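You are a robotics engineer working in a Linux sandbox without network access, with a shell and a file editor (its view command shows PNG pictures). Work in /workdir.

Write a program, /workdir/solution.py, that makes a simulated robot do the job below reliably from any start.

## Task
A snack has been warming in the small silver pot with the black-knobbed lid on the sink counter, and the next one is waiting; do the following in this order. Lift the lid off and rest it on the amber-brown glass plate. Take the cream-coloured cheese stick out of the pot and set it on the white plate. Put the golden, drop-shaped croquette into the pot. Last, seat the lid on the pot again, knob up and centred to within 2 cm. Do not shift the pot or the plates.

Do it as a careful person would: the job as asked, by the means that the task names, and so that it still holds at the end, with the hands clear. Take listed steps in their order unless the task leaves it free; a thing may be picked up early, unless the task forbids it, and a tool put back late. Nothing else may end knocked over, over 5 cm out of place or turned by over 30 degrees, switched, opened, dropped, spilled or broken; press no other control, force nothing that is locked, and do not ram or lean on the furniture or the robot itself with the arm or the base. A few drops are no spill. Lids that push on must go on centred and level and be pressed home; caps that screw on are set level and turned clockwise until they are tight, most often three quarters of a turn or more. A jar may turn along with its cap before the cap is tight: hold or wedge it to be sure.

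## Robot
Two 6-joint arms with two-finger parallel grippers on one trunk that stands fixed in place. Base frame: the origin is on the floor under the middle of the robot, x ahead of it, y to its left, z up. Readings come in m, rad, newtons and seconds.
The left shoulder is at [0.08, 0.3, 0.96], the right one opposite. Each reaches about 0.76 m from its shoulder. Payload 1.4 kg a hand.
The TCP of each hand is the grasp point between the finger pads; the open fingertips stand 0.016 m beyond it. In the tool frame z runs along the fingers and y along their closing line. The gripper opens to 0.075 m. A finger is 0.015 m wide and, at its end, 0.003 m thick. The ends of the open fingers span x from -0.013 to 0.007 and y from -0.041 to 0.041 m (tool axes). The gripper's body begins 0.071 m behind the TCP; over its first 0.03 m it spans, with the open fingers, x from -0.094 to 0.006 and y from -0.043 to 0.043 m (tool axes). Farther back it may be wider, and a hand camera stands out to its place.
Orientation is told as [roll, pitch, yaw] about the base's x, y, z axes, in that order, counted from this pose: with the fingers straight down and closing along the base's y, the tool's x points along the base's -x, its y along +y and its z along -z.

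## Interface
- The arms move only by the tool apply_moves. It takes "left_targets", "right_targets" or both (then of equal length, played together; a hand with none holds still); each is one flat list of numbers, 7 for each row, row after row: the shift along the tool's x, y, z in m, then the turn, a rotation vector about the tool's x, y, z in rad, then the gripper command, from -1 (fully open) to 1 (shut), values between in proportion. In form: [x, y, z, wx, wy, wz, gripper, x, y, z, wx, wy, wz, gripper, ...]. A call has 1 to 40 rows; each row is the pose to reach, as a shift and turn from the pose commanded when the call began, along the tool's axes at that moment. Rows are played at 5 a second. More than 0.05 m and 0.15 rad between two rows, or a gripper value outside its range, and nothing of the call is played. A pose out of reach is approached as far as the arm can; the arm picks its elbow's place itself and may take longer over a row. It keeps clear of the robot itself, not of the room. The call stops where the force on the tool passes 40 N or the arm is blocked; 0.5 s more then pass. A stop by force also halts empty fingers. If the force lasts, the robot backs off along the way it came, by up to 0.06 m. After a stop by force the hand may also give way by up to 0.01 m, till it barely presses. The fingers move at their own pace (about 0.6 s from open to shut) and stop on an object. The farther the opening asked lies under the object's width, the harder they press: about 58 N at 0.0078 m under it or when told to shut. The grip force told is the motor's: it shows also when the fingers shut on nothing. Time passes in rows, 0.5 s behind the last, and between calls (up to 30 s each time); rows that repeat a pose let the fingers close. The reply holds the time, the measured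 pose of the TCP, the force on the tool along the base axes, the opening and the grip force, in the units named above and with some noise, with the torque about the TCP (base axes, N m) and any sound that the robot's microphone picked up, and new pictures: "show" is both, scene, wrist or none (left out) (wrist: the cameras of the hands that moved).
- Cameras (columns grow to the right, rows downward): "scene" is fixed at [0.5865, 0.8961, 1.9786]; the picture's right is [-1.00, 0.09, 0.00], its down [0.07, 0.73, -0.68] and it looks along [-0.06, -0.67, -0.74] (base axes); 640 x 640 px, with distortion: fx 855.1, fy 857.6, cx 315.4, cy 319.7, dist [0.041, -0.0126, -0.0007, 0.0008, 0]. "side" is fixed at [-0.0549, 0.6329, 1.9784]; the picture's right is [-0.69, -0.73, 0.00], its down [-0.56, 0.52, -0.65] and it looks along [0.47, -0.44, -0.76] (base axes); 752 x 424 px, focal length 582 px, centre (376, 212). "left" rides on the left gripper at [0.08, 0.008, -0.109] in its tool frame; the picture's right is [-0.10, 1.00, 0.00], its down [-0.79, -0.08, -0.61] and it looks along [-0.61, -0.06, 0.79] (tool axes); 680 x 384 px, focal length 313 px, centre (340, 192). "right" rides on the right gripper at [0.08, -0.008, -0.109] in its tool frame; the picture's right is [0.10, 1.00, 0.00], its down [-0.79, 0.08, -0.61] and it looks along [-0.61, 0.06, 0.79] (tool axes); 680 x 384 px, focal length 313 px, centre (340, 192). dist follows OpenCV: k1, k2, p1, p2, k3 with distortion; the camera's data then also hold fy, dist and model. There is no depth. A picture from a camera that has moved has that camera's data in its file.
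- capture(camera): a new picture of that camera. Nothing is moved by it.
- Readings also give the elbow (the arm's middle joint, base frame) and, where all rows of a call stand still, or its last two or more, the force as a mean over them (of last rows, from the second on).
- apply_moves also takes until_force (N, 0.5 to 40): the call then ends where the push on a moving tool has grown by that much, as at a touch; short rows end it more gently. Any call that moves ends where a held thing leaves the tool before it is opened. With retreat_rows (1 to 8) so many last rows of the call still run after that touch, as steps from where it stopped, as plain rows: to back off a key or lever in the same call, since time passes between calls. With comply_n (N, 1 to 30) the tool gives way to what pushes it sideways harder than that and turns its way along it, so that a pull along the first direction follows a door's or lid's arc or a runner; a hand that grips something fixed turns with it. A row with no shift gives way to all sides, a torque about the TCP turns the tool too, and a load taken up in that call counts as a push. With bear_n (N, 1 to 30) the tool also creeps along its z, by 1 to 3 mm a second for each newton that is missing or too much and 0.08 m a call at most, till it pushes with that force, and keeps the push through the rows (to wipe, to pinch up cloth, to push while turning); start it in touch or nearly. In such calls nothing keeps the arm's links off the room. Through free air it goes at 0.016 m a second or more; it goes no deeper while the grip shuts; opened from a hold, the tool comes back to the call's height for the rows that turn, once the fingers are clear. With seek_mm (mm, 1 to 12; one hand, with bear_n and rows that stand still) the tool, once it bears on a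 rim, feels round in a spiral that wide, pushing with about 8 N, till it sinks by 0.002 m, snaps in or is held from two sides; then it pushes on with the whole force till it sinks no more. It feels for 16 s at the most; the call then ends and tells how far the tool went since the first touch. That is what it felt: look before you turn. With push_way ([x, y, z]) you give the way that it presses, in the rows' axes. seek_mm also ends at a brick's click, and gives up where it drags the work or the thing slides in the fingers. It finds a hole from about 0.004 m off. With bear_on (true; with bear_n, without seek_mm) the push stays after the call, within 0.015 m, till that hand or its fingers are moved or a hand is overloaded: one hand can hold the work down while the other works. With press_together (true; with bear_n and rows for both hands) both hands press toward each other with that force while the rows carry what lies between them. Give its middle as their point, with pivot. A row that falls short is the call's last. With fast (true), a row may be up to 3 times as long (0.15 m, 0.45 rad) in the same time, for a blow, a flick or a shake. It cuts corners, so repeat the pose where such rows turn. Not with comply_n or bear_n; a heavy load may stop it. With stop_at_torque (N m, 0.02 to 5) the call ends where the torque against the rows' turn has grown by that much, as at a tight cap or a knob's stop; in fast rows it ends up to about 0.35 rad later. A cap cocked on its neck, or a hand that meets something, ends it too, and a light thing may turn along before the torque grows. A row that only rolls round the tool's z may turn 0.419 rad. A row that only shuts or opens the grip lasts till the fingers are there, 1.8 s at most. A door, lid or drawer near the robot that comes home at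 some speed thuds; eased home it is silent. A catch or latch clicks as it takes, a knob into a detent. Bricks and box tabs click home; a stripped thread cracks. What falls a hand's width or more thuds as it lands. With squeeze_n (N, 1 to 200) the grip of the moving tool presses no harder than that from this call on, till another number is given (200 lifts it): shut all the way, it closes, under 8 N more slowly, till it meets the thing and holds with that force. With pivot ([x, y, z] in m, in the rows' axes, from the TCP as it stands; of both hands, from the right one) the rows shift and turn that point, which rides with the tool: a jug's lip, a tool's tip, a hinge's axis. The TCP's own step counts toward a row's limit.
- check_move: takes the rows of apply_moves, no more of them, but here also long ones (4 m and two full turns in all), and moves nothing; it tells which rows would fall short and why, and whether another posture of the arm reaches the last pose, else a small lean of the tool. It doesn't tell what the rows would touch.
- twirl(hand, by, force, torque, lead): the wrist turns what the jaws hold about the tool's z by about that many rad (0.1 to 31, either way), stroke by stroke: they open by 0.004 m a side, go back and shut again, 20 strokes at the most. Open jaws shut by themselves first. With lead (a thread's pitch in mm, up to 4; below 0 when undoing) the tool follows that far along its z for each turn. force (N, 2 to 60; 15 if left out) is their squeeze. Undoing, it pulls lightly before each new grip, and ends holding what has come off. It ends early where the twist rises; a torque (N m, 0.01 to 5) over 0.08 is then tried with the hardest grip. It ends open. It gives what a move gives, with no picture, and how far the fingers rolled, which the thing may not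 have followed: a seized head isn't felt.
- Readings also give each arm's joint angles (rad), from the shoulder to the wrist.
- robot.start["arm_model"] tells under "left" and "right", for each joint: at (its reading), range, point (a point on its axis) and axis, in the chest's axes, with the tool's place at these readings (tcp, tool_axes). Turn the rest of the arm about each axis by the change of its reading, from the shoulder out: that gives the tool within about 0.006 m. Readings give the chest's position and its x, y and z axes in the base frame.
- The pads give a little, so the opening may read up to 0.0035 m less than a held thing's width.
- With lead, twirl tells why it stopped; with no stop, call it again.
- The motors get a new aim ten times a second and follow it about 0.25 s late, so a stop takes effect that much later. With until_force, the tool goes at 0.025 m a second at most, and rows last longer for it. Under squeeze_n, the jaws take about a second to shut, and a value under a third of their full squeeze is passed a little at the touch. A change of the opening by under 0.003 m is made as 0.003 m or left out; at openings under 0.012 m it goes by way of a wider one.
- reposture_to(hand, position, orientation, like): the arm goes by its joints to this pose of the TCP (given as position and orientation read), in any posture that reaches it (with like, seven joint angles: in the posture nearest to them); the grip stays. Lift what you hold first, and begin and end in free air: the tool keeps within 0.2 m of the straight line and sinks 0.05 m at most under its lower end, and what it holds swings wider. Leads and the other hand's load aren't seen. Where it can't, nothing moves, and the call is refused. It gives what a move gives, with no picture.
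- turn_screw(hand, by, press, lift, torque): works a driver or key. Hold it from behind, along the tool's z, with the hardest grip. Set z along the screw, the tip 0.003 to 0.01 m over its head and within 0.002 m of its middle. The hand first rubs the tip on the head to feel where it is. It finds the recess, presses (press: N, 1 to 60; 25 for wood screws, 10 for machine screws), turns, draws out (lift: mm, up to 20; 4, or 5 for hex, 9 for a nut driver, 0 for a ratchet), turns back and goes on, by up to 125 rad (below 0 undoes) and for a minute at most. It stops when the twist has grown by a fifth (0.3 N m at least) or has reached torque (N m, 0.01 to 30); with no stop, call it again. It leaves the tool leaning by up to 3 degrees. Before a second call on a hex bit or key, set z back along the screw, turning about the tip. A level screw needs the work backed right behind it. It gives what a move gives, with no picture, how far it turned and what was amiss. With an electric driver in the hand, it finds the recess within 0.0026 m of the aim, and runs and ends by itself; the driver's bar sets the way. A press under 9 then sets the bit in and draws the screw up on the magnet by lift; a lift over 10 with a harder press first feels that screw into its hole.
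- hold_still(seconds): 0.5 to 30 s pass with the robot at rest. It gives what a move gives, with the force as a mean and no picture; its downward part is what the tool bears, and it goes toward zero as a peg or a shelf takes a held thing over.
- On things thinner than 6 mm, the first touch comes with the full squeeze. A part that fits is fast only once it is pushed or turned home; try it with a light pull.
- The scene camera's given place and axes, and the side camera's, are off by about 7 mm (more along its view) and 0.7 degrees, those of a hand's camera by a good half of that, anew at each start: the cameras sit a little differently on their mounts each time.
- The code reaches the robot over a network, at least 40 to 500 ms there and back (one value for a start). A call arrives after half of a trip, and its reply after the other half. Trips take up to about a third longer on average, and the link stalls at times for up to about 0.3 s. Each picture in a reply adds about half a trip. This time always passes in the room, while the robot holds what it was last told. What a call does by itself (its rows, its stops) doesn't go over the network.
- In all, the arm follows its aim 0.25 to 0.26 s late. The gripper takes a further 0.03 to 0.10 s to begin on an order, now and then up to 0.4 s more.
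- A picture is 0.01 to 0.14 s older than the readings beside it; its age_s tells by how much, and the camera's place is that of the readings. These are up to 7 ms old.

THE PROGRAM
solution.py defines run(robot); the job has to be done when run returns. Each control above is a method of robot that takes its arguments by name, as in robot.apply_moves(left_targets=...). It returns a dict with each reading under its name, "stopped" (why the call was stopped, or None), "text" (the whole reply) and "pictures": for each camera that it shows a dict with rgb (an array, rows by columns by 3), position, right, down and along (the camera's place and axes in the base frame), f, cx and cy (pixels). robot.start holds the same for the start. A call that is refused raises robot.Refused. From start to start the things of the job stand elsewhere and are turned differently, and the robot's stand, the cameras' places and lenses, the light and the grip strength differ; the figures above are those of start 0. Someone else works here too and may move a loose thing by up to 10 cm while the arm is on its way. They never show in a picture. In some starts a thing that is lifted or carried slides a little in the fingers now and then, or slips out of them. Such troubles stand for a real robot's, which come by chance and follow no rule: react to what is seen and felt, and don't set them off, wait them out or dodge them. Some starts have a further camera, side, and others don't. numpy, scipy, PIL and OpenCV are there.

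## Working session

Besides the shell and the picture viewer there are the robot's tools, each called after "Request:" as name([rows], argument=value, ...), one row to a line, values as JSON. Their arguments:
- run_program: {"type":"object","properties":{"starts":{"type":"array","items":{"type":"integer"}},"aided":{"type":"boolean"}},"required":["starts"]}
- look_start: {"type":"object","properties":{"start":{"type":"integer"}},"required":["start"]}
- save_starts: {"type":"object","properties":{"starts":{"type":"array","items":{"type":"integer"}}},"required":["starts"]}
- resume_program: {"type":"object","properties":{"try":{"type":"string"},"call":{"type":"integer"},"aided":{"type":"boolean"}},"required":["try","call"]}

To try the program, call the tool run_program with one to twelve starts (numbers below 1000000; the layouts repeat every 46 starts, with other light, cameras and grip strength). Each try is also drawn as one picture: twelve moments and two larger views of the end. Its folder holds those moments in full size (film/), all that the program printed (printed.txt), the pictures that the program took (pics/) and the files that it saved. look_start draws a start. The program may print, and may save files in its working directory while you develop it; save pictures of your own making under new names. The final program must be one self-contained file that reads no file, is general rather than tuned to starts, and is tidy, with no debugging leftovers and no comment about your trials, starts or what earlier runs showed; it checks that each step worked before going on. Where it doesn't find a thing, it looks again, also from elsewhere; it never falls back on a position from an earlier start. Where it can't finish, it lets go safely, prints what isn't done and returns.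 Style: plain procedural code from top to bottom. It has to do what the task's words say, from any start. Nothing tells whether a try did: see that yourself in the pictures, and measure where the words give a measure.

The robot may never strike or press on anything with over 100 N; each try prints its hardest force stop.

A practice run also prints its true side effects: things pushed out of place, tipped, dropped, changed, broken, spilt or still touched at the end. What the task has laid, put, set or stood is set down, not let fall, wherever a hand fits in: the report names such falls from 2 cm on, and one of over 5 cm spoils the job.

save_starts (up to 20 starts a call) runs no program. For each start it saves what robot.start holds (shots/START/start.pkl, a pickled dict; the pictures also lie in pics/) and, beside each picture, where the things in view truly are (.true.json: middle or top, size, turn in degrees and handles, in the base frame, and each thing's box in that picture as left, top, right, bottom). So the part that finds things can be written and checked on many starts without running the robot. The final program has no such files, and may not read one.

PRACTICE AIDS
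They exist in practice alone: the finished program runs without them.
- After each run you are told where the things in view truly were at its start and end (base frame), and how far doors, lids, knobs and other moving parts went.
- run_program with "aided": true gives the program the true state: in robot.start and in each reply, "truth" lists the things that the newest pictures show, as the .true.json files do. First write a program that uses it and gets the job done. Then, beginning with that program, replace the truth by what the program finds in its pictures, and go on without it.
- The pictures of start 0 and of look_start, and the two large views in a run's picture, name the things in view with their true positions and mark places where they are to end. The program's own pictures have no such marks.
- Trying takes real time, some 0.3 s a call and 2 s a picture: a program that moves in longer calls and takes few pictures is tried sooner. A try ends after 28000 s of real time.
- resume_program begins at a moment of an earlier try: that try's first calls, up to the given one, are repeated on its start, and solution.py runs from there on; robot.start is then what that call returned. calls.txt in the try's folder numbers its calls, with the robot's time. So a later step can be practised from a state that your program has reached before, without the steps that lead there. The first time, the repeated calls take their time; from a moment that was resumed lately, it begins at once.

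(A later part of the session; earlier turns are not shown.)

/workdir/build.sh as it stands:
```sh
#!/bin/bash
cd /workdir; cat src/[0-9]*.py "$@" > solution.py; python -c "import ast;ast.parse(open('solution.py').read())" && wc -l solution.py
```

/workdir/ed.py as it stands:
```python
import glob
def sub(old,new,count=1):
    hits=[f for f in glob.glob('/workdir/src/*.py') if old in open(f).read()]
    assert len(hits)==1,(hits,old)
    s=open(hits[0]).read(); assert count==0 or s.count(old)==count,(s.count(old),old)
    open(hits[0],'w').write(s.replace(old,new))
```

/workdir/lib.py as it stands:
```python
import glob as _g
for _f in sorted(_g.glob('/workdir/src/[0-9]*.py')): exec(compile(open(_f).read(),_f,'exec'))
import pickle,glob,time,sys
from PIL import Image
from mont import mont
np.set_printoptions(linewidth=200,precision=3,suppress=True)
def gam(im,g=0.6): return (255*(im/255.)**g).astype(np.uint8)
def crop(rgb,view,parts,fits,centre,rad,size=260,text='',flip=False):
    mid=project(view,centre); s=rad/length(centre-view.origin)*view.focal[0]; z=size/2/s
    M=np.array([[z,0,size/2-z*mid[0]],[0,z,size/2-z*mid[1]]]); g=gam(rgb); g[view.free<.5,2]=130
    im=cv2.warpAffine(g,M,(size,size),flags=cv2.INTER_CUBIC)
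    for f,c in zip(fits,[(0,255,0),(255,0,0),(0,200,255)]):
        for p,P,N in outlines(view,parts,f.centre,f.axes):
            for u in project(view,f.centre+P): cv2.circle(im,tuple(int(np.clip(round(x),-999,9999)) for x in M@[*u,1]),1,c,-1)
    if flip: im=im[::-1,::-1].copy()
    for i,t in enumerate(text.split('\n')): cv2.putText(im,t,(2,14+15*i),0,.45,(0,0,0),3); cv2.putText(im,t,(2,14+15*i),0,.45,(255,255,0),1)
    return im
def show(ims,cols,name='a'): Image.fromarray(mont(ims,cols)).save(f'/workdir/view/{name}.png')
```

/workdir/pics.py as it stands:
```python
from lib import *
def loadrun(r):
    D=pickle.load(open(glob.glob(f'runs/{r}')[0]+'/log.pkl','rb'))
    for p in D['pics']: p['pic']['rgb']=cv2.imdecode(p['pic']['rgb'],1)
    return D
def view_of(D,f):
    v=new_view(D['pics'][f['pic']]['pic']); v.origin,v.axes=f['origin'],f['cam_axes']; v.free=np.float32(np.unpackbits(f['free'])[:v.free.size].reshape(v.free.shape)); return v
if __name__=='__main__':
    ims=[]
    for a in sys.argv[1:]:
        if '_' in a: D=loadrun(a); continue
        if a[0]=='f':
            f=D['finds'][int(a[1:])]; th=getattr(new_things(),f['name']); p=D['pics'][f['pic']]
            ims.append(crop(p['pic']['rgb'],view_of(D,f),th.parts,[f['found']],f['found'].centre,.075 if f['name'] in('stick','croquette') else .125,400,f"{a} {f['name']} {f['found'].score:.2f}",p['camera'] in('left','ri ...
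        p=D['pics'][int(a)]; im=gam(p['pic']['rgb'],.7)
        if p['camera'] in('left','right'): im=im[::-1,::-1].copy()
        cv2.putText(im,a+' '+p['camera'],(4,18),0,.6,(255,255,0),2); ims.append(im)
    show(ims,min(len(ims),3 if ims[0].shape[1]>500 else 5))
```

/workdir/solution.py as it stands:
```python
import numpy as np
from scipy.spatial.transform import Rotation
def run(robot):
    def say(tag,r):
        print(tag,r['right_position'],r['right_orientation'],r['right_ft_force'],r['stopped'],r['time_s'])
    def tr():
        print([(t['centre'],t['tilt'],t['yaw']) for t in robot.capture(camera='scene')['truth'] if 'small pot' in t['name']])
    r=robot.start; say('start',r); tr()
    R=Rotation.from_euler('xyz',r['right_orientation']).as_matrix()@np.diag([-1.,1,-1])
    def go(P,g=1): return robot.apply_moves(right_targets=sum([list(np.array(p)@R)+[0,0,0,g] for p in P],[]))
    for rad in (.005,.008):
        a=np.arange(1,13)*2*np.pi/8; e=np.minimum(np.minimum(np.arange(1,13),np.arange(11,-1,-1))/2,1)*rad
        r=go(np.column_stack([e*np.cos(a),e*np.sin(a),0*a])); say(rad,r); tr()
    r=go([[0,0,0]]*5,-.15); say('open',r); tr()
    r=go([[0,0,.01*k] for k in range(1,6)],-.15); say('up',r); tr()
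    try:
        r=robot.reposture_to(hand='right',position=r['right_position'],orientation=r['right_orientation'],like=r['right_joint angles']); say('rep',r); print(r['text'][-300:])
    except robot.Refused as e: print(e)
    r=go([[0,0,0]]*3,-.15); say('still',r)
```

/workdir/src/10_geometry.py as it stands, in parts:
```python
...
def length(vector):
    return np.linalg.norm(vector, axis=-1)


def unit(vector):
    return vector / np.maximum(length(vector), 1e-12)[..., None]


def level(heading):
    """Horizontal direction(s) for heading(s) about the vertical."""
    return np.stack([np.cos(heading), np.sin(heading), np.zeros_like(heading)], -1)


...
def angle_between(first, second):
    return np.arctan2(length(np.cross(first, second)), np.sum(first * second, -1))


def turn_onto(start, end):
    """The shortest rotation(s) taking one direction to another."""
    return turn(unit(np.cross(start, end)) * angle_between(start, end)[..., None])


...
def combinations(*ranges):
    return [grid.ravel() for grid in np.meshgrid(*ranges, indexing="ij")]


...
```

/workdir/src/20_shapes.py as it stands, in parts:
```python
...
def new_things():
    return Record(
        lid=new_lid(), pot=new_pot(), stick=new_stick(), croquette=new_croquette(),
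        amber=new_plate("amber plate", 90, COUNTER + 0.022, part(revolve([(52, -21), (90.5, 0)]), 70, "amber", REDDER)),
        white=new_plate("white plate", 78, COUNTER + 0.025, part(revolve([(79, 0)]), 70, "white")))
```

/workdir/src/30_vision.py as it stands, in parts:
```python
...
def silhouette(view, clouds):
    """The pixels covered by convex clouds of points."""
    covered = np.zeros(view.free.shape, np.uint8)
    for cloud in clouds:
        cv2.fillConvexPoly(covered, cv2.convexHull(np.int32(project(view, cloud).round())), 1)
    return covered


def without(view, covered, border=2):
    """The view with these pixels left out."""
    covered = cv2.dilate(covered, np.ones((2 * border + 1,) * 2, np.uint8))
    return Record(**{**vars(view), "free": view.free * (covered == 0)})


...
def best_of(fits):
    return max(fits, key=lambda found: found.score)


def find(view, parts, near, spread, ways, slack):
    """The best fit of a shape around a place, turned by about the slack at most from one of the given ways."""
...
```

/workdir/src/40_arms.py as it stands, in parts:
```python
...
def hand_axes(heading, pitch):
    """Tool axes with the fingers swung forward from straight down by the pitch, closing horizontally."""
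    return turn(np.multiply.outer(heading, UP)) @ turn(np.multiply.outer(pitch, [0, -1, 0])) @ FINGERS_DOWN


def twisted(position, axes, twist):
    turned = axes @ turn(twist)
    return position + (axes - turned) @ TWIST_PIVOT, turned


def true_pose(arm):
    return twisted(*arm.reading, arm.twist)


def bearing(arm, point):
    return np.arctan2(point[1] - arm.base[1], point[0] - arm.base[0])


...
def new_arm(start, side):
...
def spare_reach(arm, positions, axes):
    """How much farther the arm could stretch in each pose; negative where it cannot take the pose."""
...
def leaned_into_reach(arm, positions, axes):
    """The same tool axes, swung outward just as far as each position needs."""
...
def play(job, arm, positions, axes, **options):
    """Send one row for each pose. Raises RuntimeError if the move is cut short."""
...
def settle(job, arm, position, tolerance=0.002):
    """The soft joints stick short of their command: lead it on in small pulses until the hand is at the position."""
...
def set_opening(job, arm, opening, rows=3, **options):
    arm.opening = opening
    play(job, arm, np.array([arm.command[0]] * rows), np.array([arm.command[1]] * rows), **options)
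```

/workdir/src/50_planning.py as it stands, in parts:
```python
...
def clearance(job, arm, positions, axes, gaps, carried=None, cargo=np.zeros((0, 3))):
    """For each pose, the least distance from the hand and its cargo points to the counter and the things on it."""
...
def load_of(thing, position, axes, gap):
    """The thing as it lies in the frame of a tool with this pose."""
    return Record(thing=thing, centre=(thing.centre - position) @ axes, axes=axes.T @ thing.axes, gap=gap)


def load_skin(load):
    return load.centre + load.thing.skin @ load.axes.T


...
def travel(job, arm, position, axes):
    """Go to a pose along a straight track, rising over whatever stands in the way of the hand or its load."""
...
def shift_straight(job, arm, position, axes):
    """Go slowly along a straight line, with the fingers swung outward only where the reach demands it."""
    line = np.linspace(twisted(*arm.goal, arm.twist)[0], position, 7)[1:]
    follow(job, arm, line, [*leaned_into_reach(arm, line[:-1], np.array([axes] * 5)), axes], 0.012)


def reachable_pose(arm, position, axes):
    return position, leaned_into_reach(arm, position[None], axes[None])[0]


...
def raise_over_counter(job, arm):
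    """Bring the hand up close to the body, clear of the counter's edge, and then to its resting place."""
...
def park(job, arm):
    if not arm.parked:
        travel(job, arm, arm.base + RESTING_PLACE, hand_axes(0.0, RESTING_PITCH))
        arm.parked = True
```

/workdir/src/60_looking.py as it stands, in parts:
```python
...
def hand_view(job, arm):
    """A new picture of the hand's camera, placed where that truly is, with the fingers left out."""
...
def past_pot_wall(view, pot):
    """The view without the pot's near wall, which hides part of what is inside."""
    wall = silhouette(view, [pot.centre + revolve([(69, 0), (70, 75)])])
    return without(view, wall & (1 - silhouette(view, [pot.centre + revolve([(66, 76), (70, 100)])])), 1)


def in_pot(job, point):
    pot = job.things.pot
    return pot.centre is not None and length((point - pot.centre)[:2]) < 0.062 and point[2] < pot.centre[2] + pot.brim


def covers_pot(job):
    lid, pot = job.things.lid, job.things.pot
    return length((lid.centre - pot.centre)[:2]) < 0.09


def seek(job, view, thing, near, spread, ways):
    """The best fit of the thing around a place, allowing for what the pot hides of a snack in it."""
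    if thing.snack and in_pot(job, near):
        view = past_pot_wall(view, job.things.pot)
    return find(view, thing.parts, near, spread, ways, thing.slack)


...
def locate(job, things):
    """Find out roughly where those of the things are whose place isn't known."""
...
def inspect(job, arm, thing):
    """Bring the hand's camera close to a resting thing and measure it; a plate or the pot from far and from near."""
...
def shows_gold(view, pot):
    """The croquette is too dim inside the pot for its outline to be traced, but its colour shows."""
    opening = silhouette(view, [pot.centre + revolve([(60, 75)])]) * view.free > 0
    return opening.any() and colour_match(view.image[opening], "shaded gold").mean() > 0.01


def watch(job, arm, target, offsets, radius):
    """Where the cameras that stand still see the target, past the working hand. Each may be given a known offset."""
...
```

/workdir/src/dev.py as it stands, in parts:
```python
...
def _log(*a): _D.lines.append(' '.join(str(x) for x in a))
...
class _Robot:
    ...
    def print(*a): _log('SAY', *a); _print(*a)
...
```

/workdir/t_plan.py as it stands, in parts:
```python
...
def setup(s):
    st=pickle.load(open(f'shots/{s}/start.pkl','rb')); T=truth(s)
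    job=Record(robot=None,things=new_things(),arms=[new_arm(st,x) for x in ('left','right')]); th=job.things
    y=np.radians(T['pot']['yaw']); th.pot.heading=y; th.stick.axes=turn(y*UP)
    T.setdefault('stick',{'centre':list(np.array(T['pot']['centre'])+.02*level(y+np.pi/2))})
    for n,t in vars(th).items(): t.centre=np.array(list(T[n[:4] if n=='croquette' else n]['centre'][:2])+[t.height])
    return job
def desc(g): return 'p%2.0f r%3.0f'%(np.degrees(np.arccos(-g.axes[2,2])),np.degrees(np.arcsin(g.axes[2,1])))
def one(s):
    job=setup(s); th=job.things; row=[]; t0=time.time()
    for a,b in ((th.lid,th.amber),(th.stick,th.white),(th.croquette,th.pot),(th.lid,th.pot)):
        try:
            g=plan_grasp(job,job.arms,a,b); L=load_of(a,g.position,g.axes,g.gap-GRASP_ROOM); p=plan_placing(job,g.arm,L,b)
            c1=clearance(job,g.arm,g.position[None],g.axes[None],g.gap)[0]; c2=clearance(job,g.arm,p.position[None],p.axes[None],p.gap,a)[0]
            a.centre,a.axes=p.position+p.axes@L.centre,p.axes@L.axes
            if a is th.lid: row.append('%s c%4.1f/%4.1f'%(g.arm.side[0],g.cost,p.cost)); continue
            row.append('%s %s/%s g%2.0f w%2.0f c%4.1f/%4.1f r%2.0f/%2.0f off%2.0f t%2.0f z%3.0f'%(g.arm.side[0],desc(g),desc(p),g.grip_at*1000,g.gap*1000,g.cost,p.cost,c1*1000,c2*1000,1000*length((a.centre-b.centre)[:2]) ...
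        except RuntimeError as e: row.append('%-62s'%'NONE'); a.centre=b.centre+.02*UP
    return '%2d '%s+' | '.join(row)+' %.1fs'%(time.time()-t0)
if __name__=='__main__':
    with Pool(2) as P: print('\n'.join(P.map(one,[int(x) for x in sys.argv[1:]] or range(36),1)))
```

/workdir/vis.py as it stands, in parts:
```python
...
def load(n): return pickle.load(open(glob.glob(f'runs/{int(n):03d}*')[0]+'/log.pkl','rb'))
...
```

View /workdir/view/a.png

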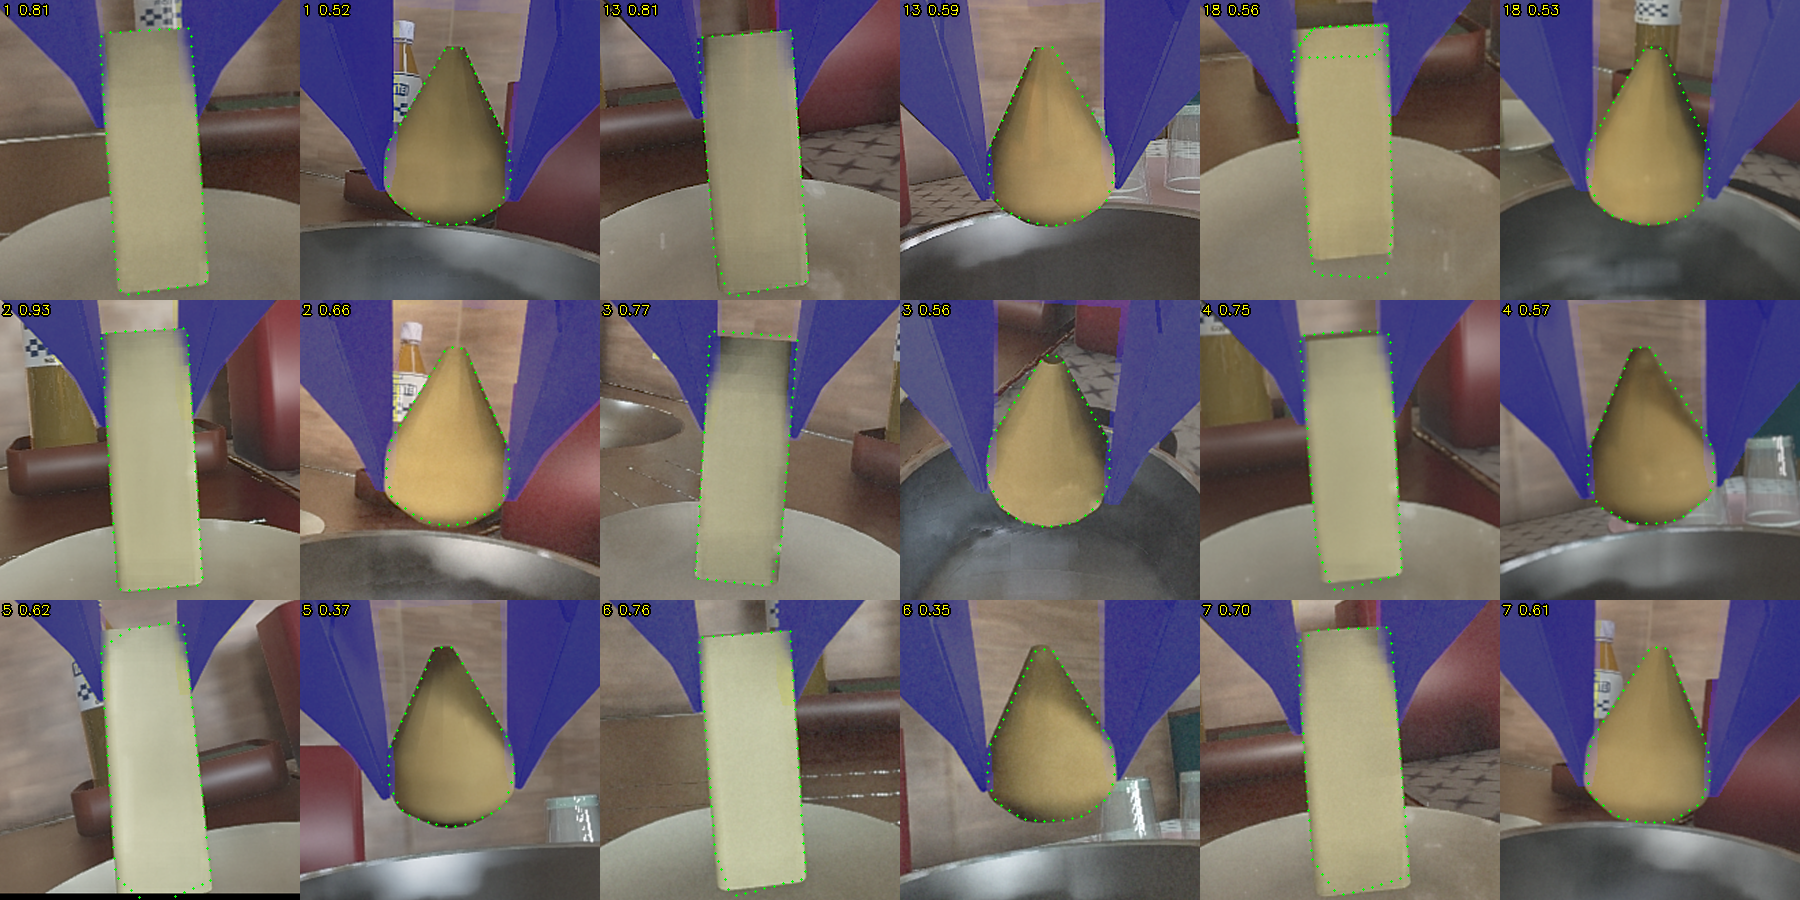

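```bash
cd /workdir && python - <<'E'
from pics import *
D=loadrun('010_start5'); a=Record(**D['pics'][60]['arm']); print(np.degrees(a.twist)); p,R=twisted(*a.goal,a.twist); print(p,R, np.degrees(np.arccos(-R[2,2])), np.degrees(bearing(a,p)), np.degrees(np.arctan2(R[1,2],R[0,2])))
for pitch in (56,57,58,59,60,61):
    q=np.array([0.613,0.0228,1.0318]); print(pitch, spare_reach(a,q[None],hand_axes(bearing(a,q),np.radians(pitch))[None]))
print(np.sqrt(UPPER_ARM**2+FOREARM**2+2*UPPER_ARM*FOREARM*np.cos(0.03491+0.2401)), UPPER_ARM+FOREARM)
E
grep -n "joint angles" -r runs/010_start5/calls.txt | head -2; sed -n 1,60p exp_lib.py
```

```text
[-1.51   1.547 -1.029]
[0.614 0.024 1.06 ] [[-0.442 -0.505  0.741]
 [-0.258  0.863  0.434]
 [-0.859  0.    -0.512]] 59.23039252345495 30.347252731324154 30.35012323664787
56 [0.008]
57 [0.012]
58 [0.016]
59 [0.02]
60 [0.024]
61 [0.028]
0.5114291969577939 0.5163
import numpy as np, pickle
from scipy.spatial.transform import Rotation as Rot
DOWN=np.diag([-1.,1,-1])
def rv(v): return Rot.from_rotvec(v).as_matrix()
def logR(R): return Rot.from_matrix(R).as_rotvec()
def tool_R(heading,pitch,roll=0):
    return rv([0,0,heading])@rv([0,-pitch,0])@DOWN@rv([0,0,roll])
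L1,L2,L3,L4,OFF,BEND=0.264,0.2523,0.0738,0.1666,0.0438,0.2401
BASE={'left':np.array([0.06,0.3,0.96]),'right':np.array([0.06,-0.3,0.96])}
def stretch(side,p,R):
    W=np.array(p)-OFF*R[:,0]-L4*R[:,2]-BASE[side]
    az=np.arctan2(W[1],W[0]); A=rv([0,0,az]); W=A.T@W; z=A.T@R[:,2]
    pit=np.arctan2(z[0],-z[2])
    return np.hypot(W[0]-0.02-L3*np.sin(pit),W[2]+L3*np.cos(pit))
LO=np.array([-2.5,-1.5,0.30,-1.5,-1.5,-2.0]); HI=np.array([2.5,2.0,3.0,1.5,1.5,2.0])
def ik(side,p,R):
    W=np.array(p)-OFF*R[:,0]-L4*R[:,2]-BASE[side]
    az=np.arctan2(W[1],W[0]); A=rv([0,0,az]); W=A.T@W; Rl=A.T@R; z=Rl[:,2]
    pit=np.arctan2(z[0],-z[2]); yaw=np.arcsin(z[1])
    u,v=W[0]-0.02-L3*np.sin(pit),W[2]+L3*np.cos(pit); d=np.hypot(u,v)
    if d>=L1+L2: return None
    e=np.arccos((d*d-L1*L1-L2*L2)/(2*L1*L2))
    a1=np.arctan2(u,v)-np.arctan2(L2*np.sin(e),L1+L2*np.cos(e)); a3=e+BEND
    x0=np.array([-np.cos(pit),0,-np.sin(pit)])
    roll=np.arctan2(np.cross(x0,Rl[:,0])@z,x0@Rl[:,0])
    return np.array([az,a1,a3,np.pi-pit-a1-a3,yaw,roll])
def ok(side,p,R):
    q=ik(side,p,R)
    return q is not None and np.all(q>LO) and np.all(q<HI)
def azim(side,p): return np.arctan2(p[1]-BASE[side][1],p[0]-BASE[side][0])
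def minpitch(side,p,lim=0.505):
    for t in range(0,100):
        if stretch(side,p,tool_R(azim(side,p),np.radians(t)))<lim and ok(side,p,tool_R(azim(side,p),np.radians(t))): return np.radians(t)
    return None
def meas(r,side):
    return np.array(r[side+'_position']),Rot.from_euler('xyz',r[side+'_orientation']).as_matrix()@DOWN
LOG=[]; S={}
def things(r):
    T={}
    for t in r.get('truth',[]) or []:
        n=t['name']
        if n=='side plate': n='amber' if t['size'][0]>0.17 else 'white'
        T[{'small pot':'pot','small pot lid':'lid','curd cheese stick':'stick','chicken croquette':'croq'}.get(n,n)]=t
    return T
def init(robot):
    S['robot']=robot; S['r']=robot.start; S['cmd']={s:meas(robot.start,s) for s in BASE}; S['g']={'left':-1,'right':-1}; S['T']=things(robot.start)
    LOG.append(('start',robot.start,dict(S['cmd'])))
def note(tag,r):
    S['r']=r; S['T'].update(things(r)); LOG.append((tag,r,dict(S['cmd'])))
def move(side,p=None,R=None,g=None,step=0.03,tag='',hold=0,**kw):
    p0,R0=S['cmd'][side]
    p=p0 if p is None else np.array(p,float); R=R0 if R is None else R
    if g is not None: S['g'][side]=g
    d=R0.T@(p-p0); w=logR(R0.T@R)
    n=max(1,int(np.ceil(max(np.linalg.norm(d)/step,np.linalg.norm(w)/0.09)))); n=min(n,40-hold)
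    rows=[]
    for k in list(range(1,n+1))+[n]*hold:
        t=k/n; t=t*t*(3-2*t)
        if not ok(side,p0+R0@d*t,R0@rv(w*t)): print('UNREACHABLE',tag,k,ik(side,p0+R0@d*t,R0@rv(w*t)))
        rows+=list(d*t)+list(w*t)+[S['g'][side]]
```

```bash
cd /workdir && rm -rf src_old && cp -r src src_old && python - <<'E'
from ed import sub
# ---- arms
sub('''        if reply["stopped"] or "out of reach" in reply["text"]:
            arm.command = arm.goal = arm.reading
            raise RuntimeError(f"the {arm.side} hand stopped short: {reply['stopped'] or 'out of reach'}")
''','''        if reply["stopped"] or "out of reach" in reply["text"]:
            arm.command = arm.goal = arm.reading
            if not reply["stopped"]:  # a stop makes the measured pose the commanded one; here it has to be asked for
                job.robot.reposture_to(hand=arm.side, position=reply[arm.side + "_position"],
                                       orientation=reply[arm.side + "_orientation"],
                                       like=reply[arm.side + "_joint angles"])
            raise RuntimeError(reply["stopped"] or f"a pose was out of the {arm.side} hand's reach")
''')
# ---- shapes
sub('''                     (0.07, 0.07, 0.001), floor=[(60, 4), (61, 67)], brim=0.075, leeway=0.032,
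                     falls=[0, 0.005, 0.01, 0.015, 0.022, 0.032], heading=0.0, handle_votes=0.0)''',
'''                     (0.07, 0.07, 0.001), floor=[(60, 4), (61, 67)], brim=0.075, leeway=0.032,
                     falls=[0, 0.005, 0.01, 0.015, 0.022, 0.032], heading=0.0, handle_votes=0.0)''')
sub("squeeze=40, tilt_costs=[(0, 0), (4, 4), (10, 99)])","squeeze=40, tilt_costs=[(0, 0), (4, 4), (10, 99)],\n                     seatings=0)")
sub("squeeze=4,","squeeze=3,",2)
# ---- planning
sub('''    ring = target.leeway * level(outward + np.arange(8) * np.pi / 4)
    spots, falls = np.vstack([np.zeros(3), ring / 2, ring]), np.array(target.falls)
    if thing is job.things.lid:
        spots, falls = spots[:1], falls[:1]
''','''    spots, spot_costs = spots_on(target, thing, outward)
    falls = target.falls if thing.snack else [0]
''')
sub("costs = costs[way] + (length(spots[spot]) / 0.028) ** 2 + (","costs = costs[way] + spot_costs[spot] + (")
sub('''def plan_placing(job, arm, load, target, limit=COST_LIMIT):''','''def spots_on(target, thing, outward):
    """Where the thing may be set down, relative to the target's centre, and the cost of each spot."""
    if not target.parts:
        return target.spots, target.spot_costs
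    ring = target.leeway * level(outward + np.arange(8) * np.pi / 4)
    spots = np.vstack([np.zeros(3), ring / 2, ring]) if thing.snack else np.zeros((1, 3))
    return spots, (length(spots) / 0.028) ** 2


def new_stopover(job, thing, taker):
    """Free spots of the counter, among the things that stand on it, from which the taker can lift the thing."""
    others = [other for other in vars(job.things).values() if other is not thing]
    feet = np.vstack([other.centre + 0.5 * other.skin for other in others + [thing]])
    border = cv2.convexHull(np.float32(feet[:, :2]))
    spots = np.column_stack(combinations(np.arange(0.2, 0.8, 0.015), np.arange(-0.3, 0.3, 0.015), [COUNTER]))
    spots = spots[[cv2.pointPolygonTest(border, (x, y), False) >= 0 for x, y, _ in spots]]
    if not len(spots):
        return None
    axes = hand_axes(bearing(taker, spots.T), np.full(len(spots), 1.1))
    cargo = (thing.skin * [1, 1, 0]) @ hand_axes(0.0, 1.1)
    room = clearance(job, taker, spots + 0.07 * UP, axes, OPEN, thing, cargo)
    beside = np.min([length((spots - other.centre)[:, :2]) - other.skin[:, 0].max() for other in others], 0)
    stretch = np.max([length(spots - arm.base) for arm in job.arms], 0)
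    costs = np.where((room > 0.012) & (beside > thing.skin[:, 0].max() + 0.03), (stretch - stretch.min()) / 0.04, np.inf)
    best = np.argsort(costs)[:20]
    return Record(name="counter", parts=[], lost=False, centre=spots[best[0]], spots=spots[best] - spots[best[0]],
                  spot_costs=costs[best], floor=[(0, 0)], brim=0.0, falls=[0])


def plan_placing(job, arm, load, target, limit=COST_LIMIT):''')
sub('''def plan_grasp(job, arms, thing, target):
    """The grasp that serves best both to take the thing and to set it down on the target."""''',
'''def plan_grasp(job, arms, thing, target, limits=(7, 14, COST_LIMIT)):
    """The grasp that serves best both to take the thing and to set it down on the target; None if there is none."""''')
sub("    for limit in (COST_LIMIT / 6, COST_LIMIT / 3, COST_LIMIT):\n","    for limit in limits:\n")
sub('''        if best:
            return best
    raise RuntimeError(f"no way to take the {thing.name} to the {target.name}")
''','''        if best:
            break
    return best


def nearest_arm(job, thing):
    return min(job.arms, key=lambda arm: length(thing.centre - arm.base))


def plan_route(job, thing, target):
    """Which hand takes the thing where: to the target, or to a stopover if only the other hand reaches that well."""
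    giver, taker = nearest_arm(job, thing), nearest_arm(job, target)
    grasp = plan_grasp(job, job.arms, thing, target, (7, 14))
    if not grasp and giver is not taker:
        stopover = new_stopover(job, thing, taker)
        if stopover and length(stopover.centre - taker.base) < length(thing.centre - taker.base) - 0.06:
            if plan_grasp(job, [giver], thing, stopover):
                return giver, stopover
    grasp = grasp or plan_grasp(job, job.arms, thing, target, (22, COST_LIMIT))
    return grasp.arm if grasp else giver, target
''')
sub('''turns[index]), arm.gap, *cargo).reshape(count, -1)''','''turns[index]), max(arm.gap, arm.opening), *cargo)
    room = room.reshape(count, -1)''')
sub('''def viewpoint(job''','''def withdraw(job, arm):
    """Draw the fingers back and up, along the line that leaves them the most room."""
    position, axes = true_pose(arm)
    ways = unit(np.outer([0.3, 0.7, 1.5, 4], UP) - axes[:, 2])
    lines = position + np.linspace(0.005, 0.065, 7)[:, None] * ways[:, None]
    rooms = [clearance(job, arm, line, leaned_into_reach(arm, line, np.array([axes] * 7)), arm.gap) for line in lines]
    end = lines[np.minimum(rooms, 0.015).sum(1).argmax(), -1]
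    shift_straight(job, arm, *reachable_pose(arm, end + 0.01 * UP, axes))


def viewpoint(job''')
# ---- looking
sub('''# Scores of a fit from which it is taken as certain, and as worth following up.
SURE, LIKELY = 0.55, 0.3''','''# Scores of a fit from which it is taken as certain, as good enough to act on, and as worth following up.
SURE, GOOD, LIKELY = 0.55, 0.43, 0.3''')
sub('''def covers_pot(job):
    lid, pot = job.things.lid, job.things.pot
    return length((lid.centre - pot.centre)[:2]) < 0.09
''','''def under_lid(job, target):
    return length((job.things.lid.centre - target.centre)[:2]) < 0.09
''')
sub('''    """The best fit of the thing around a place, allowing for what the pot hides of a snack in it."""
    if thing.snack and in_pot(job, near):
        view = past_pot_wall(view, job.things.pot)
''','''    """The best fit of the thing around a place, allowing for what the pot hides of a snack, and the lid of the pot."""
    lid, pot = job.things.lid, job.things.pot
    if thing.snack and in_pot(job, near):
        view = past_pot_wall(view, pot)
    if thing is pot and under_lid(job, pot):
        view = without(view, silhouette(view, [lid.centre + lid.parts[0].cloud @ lid.axes.T]))
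''')
sub('''def seek_widely(''','''def remeasure(job, view, thing):
    """Correct the thing's pose if the view shows it close to where it is expected. Returns whether it does."""
    found = seek(job, view, thing, thing.centre, (0.025, 0.012), [thing.axes])
    if found.score < GOOD or length(found.centre - thing.centre) > 0.016:
        return False
    thing.centre, thing.axes = found.centre, found.axes if thing.grips else thing.axes
    return True


def seek_widely(''')
sub("    if found.score < LIKELY:\n        thing.lost = True","    if found.score < GOOD:\n        thing.lost = True")
sub('''        slope = 0.85 if thing.snack and in_pot(job, expected) else 0.62
        travel(job, arm, *viewpoint(job, arm, expected + thing.skin[:, 2].mean() * UP, distances[0], slope))
''','''        slope = 0.85 if swerve or thing.snack and in_pot(job, expected) else 0.62
        travel(job, arm, *viewpoint(job, arm, expected + thing.skin[:, 2].mean() * UP, distances[0], slope, swerve))
''')
sub('''    arm.opening, earlier = OPEN, None
''','''    arm.opening, earlier = OPEN, None
    swerve = (0, 0.45, -0.45)[len(thing.missed_at) % 3]
''')
sub('''        if found.score > 0.45:
            sightings[name] = found''','''        if found.score > (SURE if offsets is None else GOOD):
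            sightings[name] = found''')
sub("def plan_grasp(job, arms, thing, target):\n    t = _time.process_time(); g = _plan_grasp(job, arms, thing, target)","def plan_grasp(job, arms, thing, target, *a):\n    t = _time.process_time(); g = _plan_grasp(job, arms, thing, target, *a)\n    if not g: return _log('    plan', thing.name, '->', target.name, 'NONE', a, '%.1fs' % (_time.process_time() - t))")
E
cat > src/70_task.py <<'E'
# -------------------------------------------------------------------------------------------------- task

ATTEMPTS = 8


def follow_load(arm):
    """Keep the held thing's pose up with the hand."""
    position, axes = true_pose(arm)
    arm.load.thing.centre, arm.load.thing.axes = position + axes @ arm.load.centre, axes @ arm.load.axes


def holds(arm, thing):
    return 0.6 * thing.width < arm.gap < 1.6 * thing.width


def still_there(job, arm, thing):
    """Measure the thing once more from just before it; if it barely shows over the pot's rim, go by the pot."""
    view, pot = hand_view(job, arm), job.things.pot
    offset = thing.centre - pot.centre
    by_pot = thing.snack and in_pot(job, thing.centre) and remeasure(job, view, pot)
    thing.centre = pot.centre + offset
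    return remeasure(job, view, thing) or by_pot


def approach(job, arm, thing, target):
    """Bring the open fingers just before the thing, starting over if it has been moved meanwhile."""
    for again in range(4):
        before = thing.centre
        inspect(job, arm, thing)
        unmoved = again and length(thing.centre - before) < 0.01
        grasp = plan_grasp(job, [arm], thing, target)
        if not grasp:
            raise RuntimeError(f"no way to take the {thing.name} to the {target.name}")
        arm.opening = grasp.gap
        travel(job, arm, *reachable_pose(arm, grasp.position - 0.05 * grasp.axes[:, 2], grasp.axes))
        if still_there(job, arm, thing) or unmoved:
            return grasp
    raise RuntimeError(f"the {thing.name} does not stay in its place")


def pick(job, arm, thing, target):
    """Take the thing in a way that suits the target."""
    grasp = approach(job, arm, thing, target)
    position = thing.centre + grasp.grip_at * thing.axes[:, 2] - grasp.axes @ PINCH
    shift_straight(job, arm, position + 0.002 * UP, grasp.axes)
    settle(job, arm, position)
    thing.handled = True
    set_opening(job, arm, 0.0, 10, squeeze_n=thing.squeeze)
    if not holds(arm, thing):
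        raise RuntimeError(f"the fingers did not close on the {thing.name}")
    arm.load = load_of(thing, *true_pose(arm), arm.gap)
    arm.load.centre[1] = -grasp.grip_at * arm.load.axes[1, 2]
    arm.taken_at = true_pose(arm)


def squeezed_parts(load):
    """The held thing's shape; that of a soft snack is flattened to the gap between the fingers."""
    if not load.thing.snack:
        return load.thing.parts
    body, closing = load.thing.parts[0], load.axes[1]
    flatten = np.eye(3) - max(1 - load.gap / np.ptp(body.cloud @ closing), 0) * np.outer(closing, closing)
    return [Record(**{**vars(body), "cloud": body.cloud @ flatten})]


def check_load(job, arm, target):
    """See how the thing lies in the fingers now, since it may have slid, and what shows of the target beneath it."""
    thing = arm.load.thing
    if not holds(arm, thing):
        raise RuntimeError(f"the {thing.name} is no longer held properly")
    view = hand_view(job, arm)
    follow_load(arm)
    found = find(view, squeezed_parts(arm.load), thing.centre, (0.008, 0.02), [thing.axes],
                 np.maximum(thing.slack, [0.12, 0.12, 0]))
    if found.score > LIKELY:
        thing.centre, thing.axes = found.centre, found.axes
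        arm.load = load_of(thing, *true_pose(arm), arm.gap)
    if target.parts:
        view = without(view, silhouette(view, [thing.centre + thing.parts[0].cloud @ thing.axes.T]))
        found = seek(job, view, target, target.centre, (0.008, 0.006), target.upright)
        if found.score > SURE and length(found.centre - target.centre) < 0.012:
            target.centre = found.centre


def follow_target(job, arm, target, offsets):
    """Go after the target if the cameras that stand still see it elsewhere now. Returns whether they do."""
    sightings = watch(job, arm, target, offsets, 0.13).values() if offsets else []
    if not sightings or any(length(found.centre - target.centre) < 0.01 for found in sightings):
        return False
    found = best_of(sightings)
    if found.score > SURE:
        target.centre = found.centre
    return found.score > SURE


def placing_on(job, arm, target):
    placing = plan_placing(job, arm, arm.load, target)
    if placing is None:
        raise RuntimeError(f"no way to set the {arm.load.thing.name} down as it is held")
    return placing


def lower(job, arm, position, axes):
    shift_straight(job, arm, *reachable_pose(arm, position + 0.009 * UP, axes))
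    settle(job, arm, position + 0.001 * UP)


def rub_home(job, arm):
    """Bear lightly on the lid and circle it a little, so that its skirt drops into the pot's rim."""
    position, axes = arm.goal
    rows = np.arange(1, 27)
    radii = np.interp(rows, [0, 3, 14, 20, 24], [0, 0.004, 0.008, 0.008, 0])
    depths = np.interp(rows, [24, 26], [0.005, 0])
    play(job, arm, position + radii[:, None] * level(rows * np.pi / 4) - np.outer(depths, UP),
         np.array([axes] * len(rows)))
    job.things.lid.seatings += 1


def let_go(job, arm):
    """Open the fingers just enough and take them away."""
    if arm.load:
        follow_load(arm)
    arm.load = None
    set_opening(job, arm, max(arm.opening, min(arm.gap + RELEASE_ROOM, OPEN)), 5)
    withdraw(job, arm)


def place(job, arm, target, offsets):
    """Carry the load over the target, check that both are where they should be, and set it down."""
    for _ in range(3):
        placing = placing_on(job, arm, target)
        bottom = placing.position[2] + (load_skin(arm.load) @ placing.axes[2]).min()
        lift = max(target.centre[2] + target.brim + 0.015 - bottom, 0.025)
        travel(job, arm, *reachable_pose(arm, placing.position + lift * UP, placing.axes))
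        if not follow_target(job, arm, target, offsets):
            break
    check_load(job, arm, target)
    placing = placing_on(job, arm, target)
    travel(job, arm, *reachable_pose(arm, placing.position + lift * UP, placing.axes))
    lower(job, arm, placing.position, placing.axes)
    if arm.load.thing is job.things.lid and target is job.things.pot:
        rub_home(job, arm)
    let_go(job, arm)


def rests_on(job, thing, target):
    away, tilt = length((thing.centre - target.centre)[:2]), angle_between(thing.axes[:, 2], UP)
    bottom = thing.centre[2] + (thing.skin @ thing.axes[2]).min()
    if not thing.handled or thing.lost or bottom > target.centre[2] + target.brim + 0.008:
        return False
    if thing.snack:
        return away < 0.055
    if target is not job.things.pot:
        return away < 0.03 and tilt < 0.2
    sunk = tilt < 0.03 and bottom < target.centre[2] + target.brim - 0.002
    return away < 0.012 and tilt < 0.12 and (sunk or thing.seatings >= 3)


def take_turn(job, arm):
    """Only one hand is over the counter at a time."""
    for other in job.arms:
        if other is not arm:
            park(job, other)
    return arm


def check_outcome(job, arm, thing):
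    """Look where the thing has come to rest after it left the hand."""
    pot = job.things.pot
    near_pot = length((thing.centre - pot.centre)[:2]) < 0.12
    if thing is job.things.croquette and near_pot and shows_gold(inspect(job, arm, pot), pot):
        thing.centre, thing.lost = pot.centre + 0.022 * UP, False
    else:
        view = inspect(job, arm, thing)
        if under_lid(job, pot):
            found = seek(job, view, pot, pot.centre, (0.04, 0.012), pot.upright)
            if found.score > GOOD:
                pot.centre = found.centre
    thing.unchecked = False


def move_thing(job, thing, target):
    """One attempt to bring the thing to the target or to a stopover; it ends with a look at the result."""
    pot = job.things.pot
    locate(job, [target, thing])
    if thing.unchecked:
        check_outcome(job, take_turn(job, nearest_arm(job, thing)), thing)
        if rests_on(job, thing, target):
            return
    arm, target = plan_route(job, thing, target)
    take_turn(job, arm)
    offsets = {}
    if target.parts and not under_lid(job, target):
        inspect(job, arm, target)
        offsets = {name: target.centre - seen.centre for name, seen in watch(job, arm, target, None, 0.05).items()}
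    if target is not pot and not under_lid(job, pot) and length(thing.centre - pot.centre) < 0.17:
        inspect(job, arm, pot)
    pick(job, arm, thing, target)
    place(job, arm, target, offsets)
    check_outcome(job, arm, thing)


def recover(job, thing):
    """After a setback: put back what is still held, and get the hand clear."""
    thing.unchecked = thing.handled
    for arm in job.arms:
        if arm.load and arm.gap > 0.006:
            position, axes = arm.taken_at
            travel(job, arm, *reachable_pose(arm, position + 0.02 * UP, axes))
            lower(job, arm, position, axes)
        elif arm.load:
            follow_load(arm)
            thing.centre[2], arm.load = min(thing.centre[2], COUNTER + 0.04), None
        if not arm.parked:
            let_go(job, arm)


def do_step(job, thing, target):
    """Try until the thing is seen to rest on the target. Returns whether it does."""
    for _ in range(ATTEMPTS):
        try:
            move_thing(job, thing, target)
            if rests_on(job, thing, target):
                return True
            print(f"The {thing.name} does not rest properly at the {target.name} yet.")
        except (RuntimeError, job.robot.Refused) as setback:
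            print(f"Setback: {setback}.")
            for _ in range(3):
                try:
                    recover(job, thing)
                    break
                except (RuntimeError, job.robot.Refused) as setback:
                    print(f"Setback: {setback}.")
    return False


def run(robot):
    job = Record(robot=robot, things=new_things(), arms=[new_arm(robot.start, side) for side in ("left", "right")])
    things = job.things
    steps = [(things.lid, things.amber), (things.stick, things.white), (things.croquette, things.pot),
             (things.lid, things.pot)]
    try:
        for arm in job.arms:
            raise_over_counter(job, arm)
        locate(job, [things.lid, things.amber, things.white, things.croquette])
        while steps and do_step(job, *steps[0]):
            steps.pop(0)
        for arm in job.arms:
            park(job, arm)
    except (RuntimeError, robot.Refused) as setback:
        print(f"Stopped: {setback}.")
    for thing, target in steps:
        print(f"Not done: the {thing.name} to the {target.name}.")
    if not steps:
        print("Done.")
E
python - <<'E'
s=open('/workdir/t_plan.py').read()
a=s.index('def one(s)'); b=s.index("if __name__")
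s=s[:a]+'''def one(s):
    job=setup(s); th=job.things; row=[]; t0=time.time()
    for a,B in ((th.lid,th.amber),(th.stick,th.white),(th.croquette,th.pot),(th.lid,th.pot)):
      for _ in range(3):
        arm,b=plan_route(job,a,B); g=plan_grasp(job,[arm],a,b)
        if not g: row.append('%-62s'%'NONE'); a.centre=b.centre+.02*UP; break
        L=load_of(a,g.position,g.axes,g.gap-GRASP_ROOM); p=plan_placing(job,g.arm,L,b)
        c1=clearance(job,g.arm,g.position[None],g.axes[None],g.gap)[0]; c2=clearance(job,g.arm,p.position[None],p.axes[None],p.gap,a)[0]
        a.centre,a.axes=p.position+p.axes@L.centre,p.axes@L.axes
        if a is th.lid: row.append('%s c%4.1f/%4.1f'%(g.arm.side[0],g.cost,p.cost)); break
        row.append('%s %s/%s g%2.0f w%2.0f c%4.1f/%4.1f r%2.0f/%2.0f off%2.0f t%2.0f z%3.0f'%(g.arm.side[0],desc(g),desc(p),g.grip_at*1000,g.gap*1000,g.cost,p.cost,c1*1000,c2*1000,1000*length((a.centre-b.centre)[:2]),np.degrees(angle_between(a.axes[:,2],UP)),1000*(a.centre[2]+(a.skin@a.axes.T)[:,2].min()-.92))+(' STOP %s'%a.centre[:2] if b is not B else ''))
        if b is B: break
        a.axes=turn_onto(a.axes[:,2],UP)@a.axes
    return '%2d '%s+' | '.join(row)+' %.1fs'%(time.time()-t0)
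'''+s[b:]
open('/workdir/t_plan.py','w').write(s)
E
OMP_NUM_THREADS=1 python t_plan.py 31 33 14 5 0 23
```

```text
31 r c 2.1/ 0.0 | r p64 r  4/p64 r  4 g24 w59 c 9.7/ 1.8 r 4/21 off 0 t 0 z  0 STOP [0.65 0.06] | l p68 r  0/p74 r  0 g24 w53 c 3.2/ 5.6 r10/10 off40 t 6 z 14 | r p48 r  0/p54 r  0 g 4 w59 c 3.2/19.0 r 7/ 7 off 0 t 6 z 36 | r c 2.1/ 0.0 34.1s
33 r c 1.9/ 0.0 | r p48 r  0/p48 r -0 g24 w51 c 5.1/ 0.0 r 6/19 off 0 t 0 z  0 STOP [0.56 0.  ] | l p48 r  0/p48 r  0 g18 w57 c 1.4/ 0.0 r12/47 off 0 t 0 z 10 | l p36 r  0/p36 r -0 g 1 w59 c 1.6/ 0.4 r 7/10 off 0 t 0 z  0 STOP [0.56  0.015] | r p48 r  0/p50 r  0 g 1 w59 c 1.8/ 6.5 r 7/ 4 off32 t 2 z  4 | r c 1.9/ 0.0 22.7s
14 r c 1.5/ 0.0 | r p76 r  5/p76 r  5 g31 w52 c16.7/ 3.7 r 2/14 off40 t 0 z 16 | r p28 r  0/p30 r  0 g 1 w59 c 1.6/ 3.0 r 7/ 7 off 0 t 2 z 14 | r c 1.5/ 0.0 7.6s
 5 r c 2.0/ 0.0 | l p60 r  4/p60 r  4 g24 w49 c 9.2/ 1.0 r 4/41 off20 t 0 z 10 | l p52 r  0/p58 r  0 g 1 w59 c 1.8/ 8.8 r 7/ 3 off32 t 6 z 14 | r c 2.0/ 0.0 19.0s
 0 r c 2.0/ 0.0 | l p56 r  4/p56 r  4 g24 w50 c 8.2/ 4.0 r 5/52 off40 t 0 z 16 | l p52 r  0/p52 r -0 g 1 w59 c 1.8/ 4.2 r 7/ 6 off32 t 0 z  9 | r c 2.0/ 0.0 5.6s
23 r c 2.2/ 0.0 | l p52 r  0/p58 r  0 g24 w48 c 6.1/ 5.4 r 4/14 off40 t 6 z 14 | l p48 r  0/p48 r -0 g 1 w59 c 1.7/ 5.4 r 7/ 4 off32 t 0 z  4 | r c 2.1/ 0.0 17.5s
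```

```bash
cd /workdir && ./build.sh src/dev.py
```

```text
1373 solution.py
```

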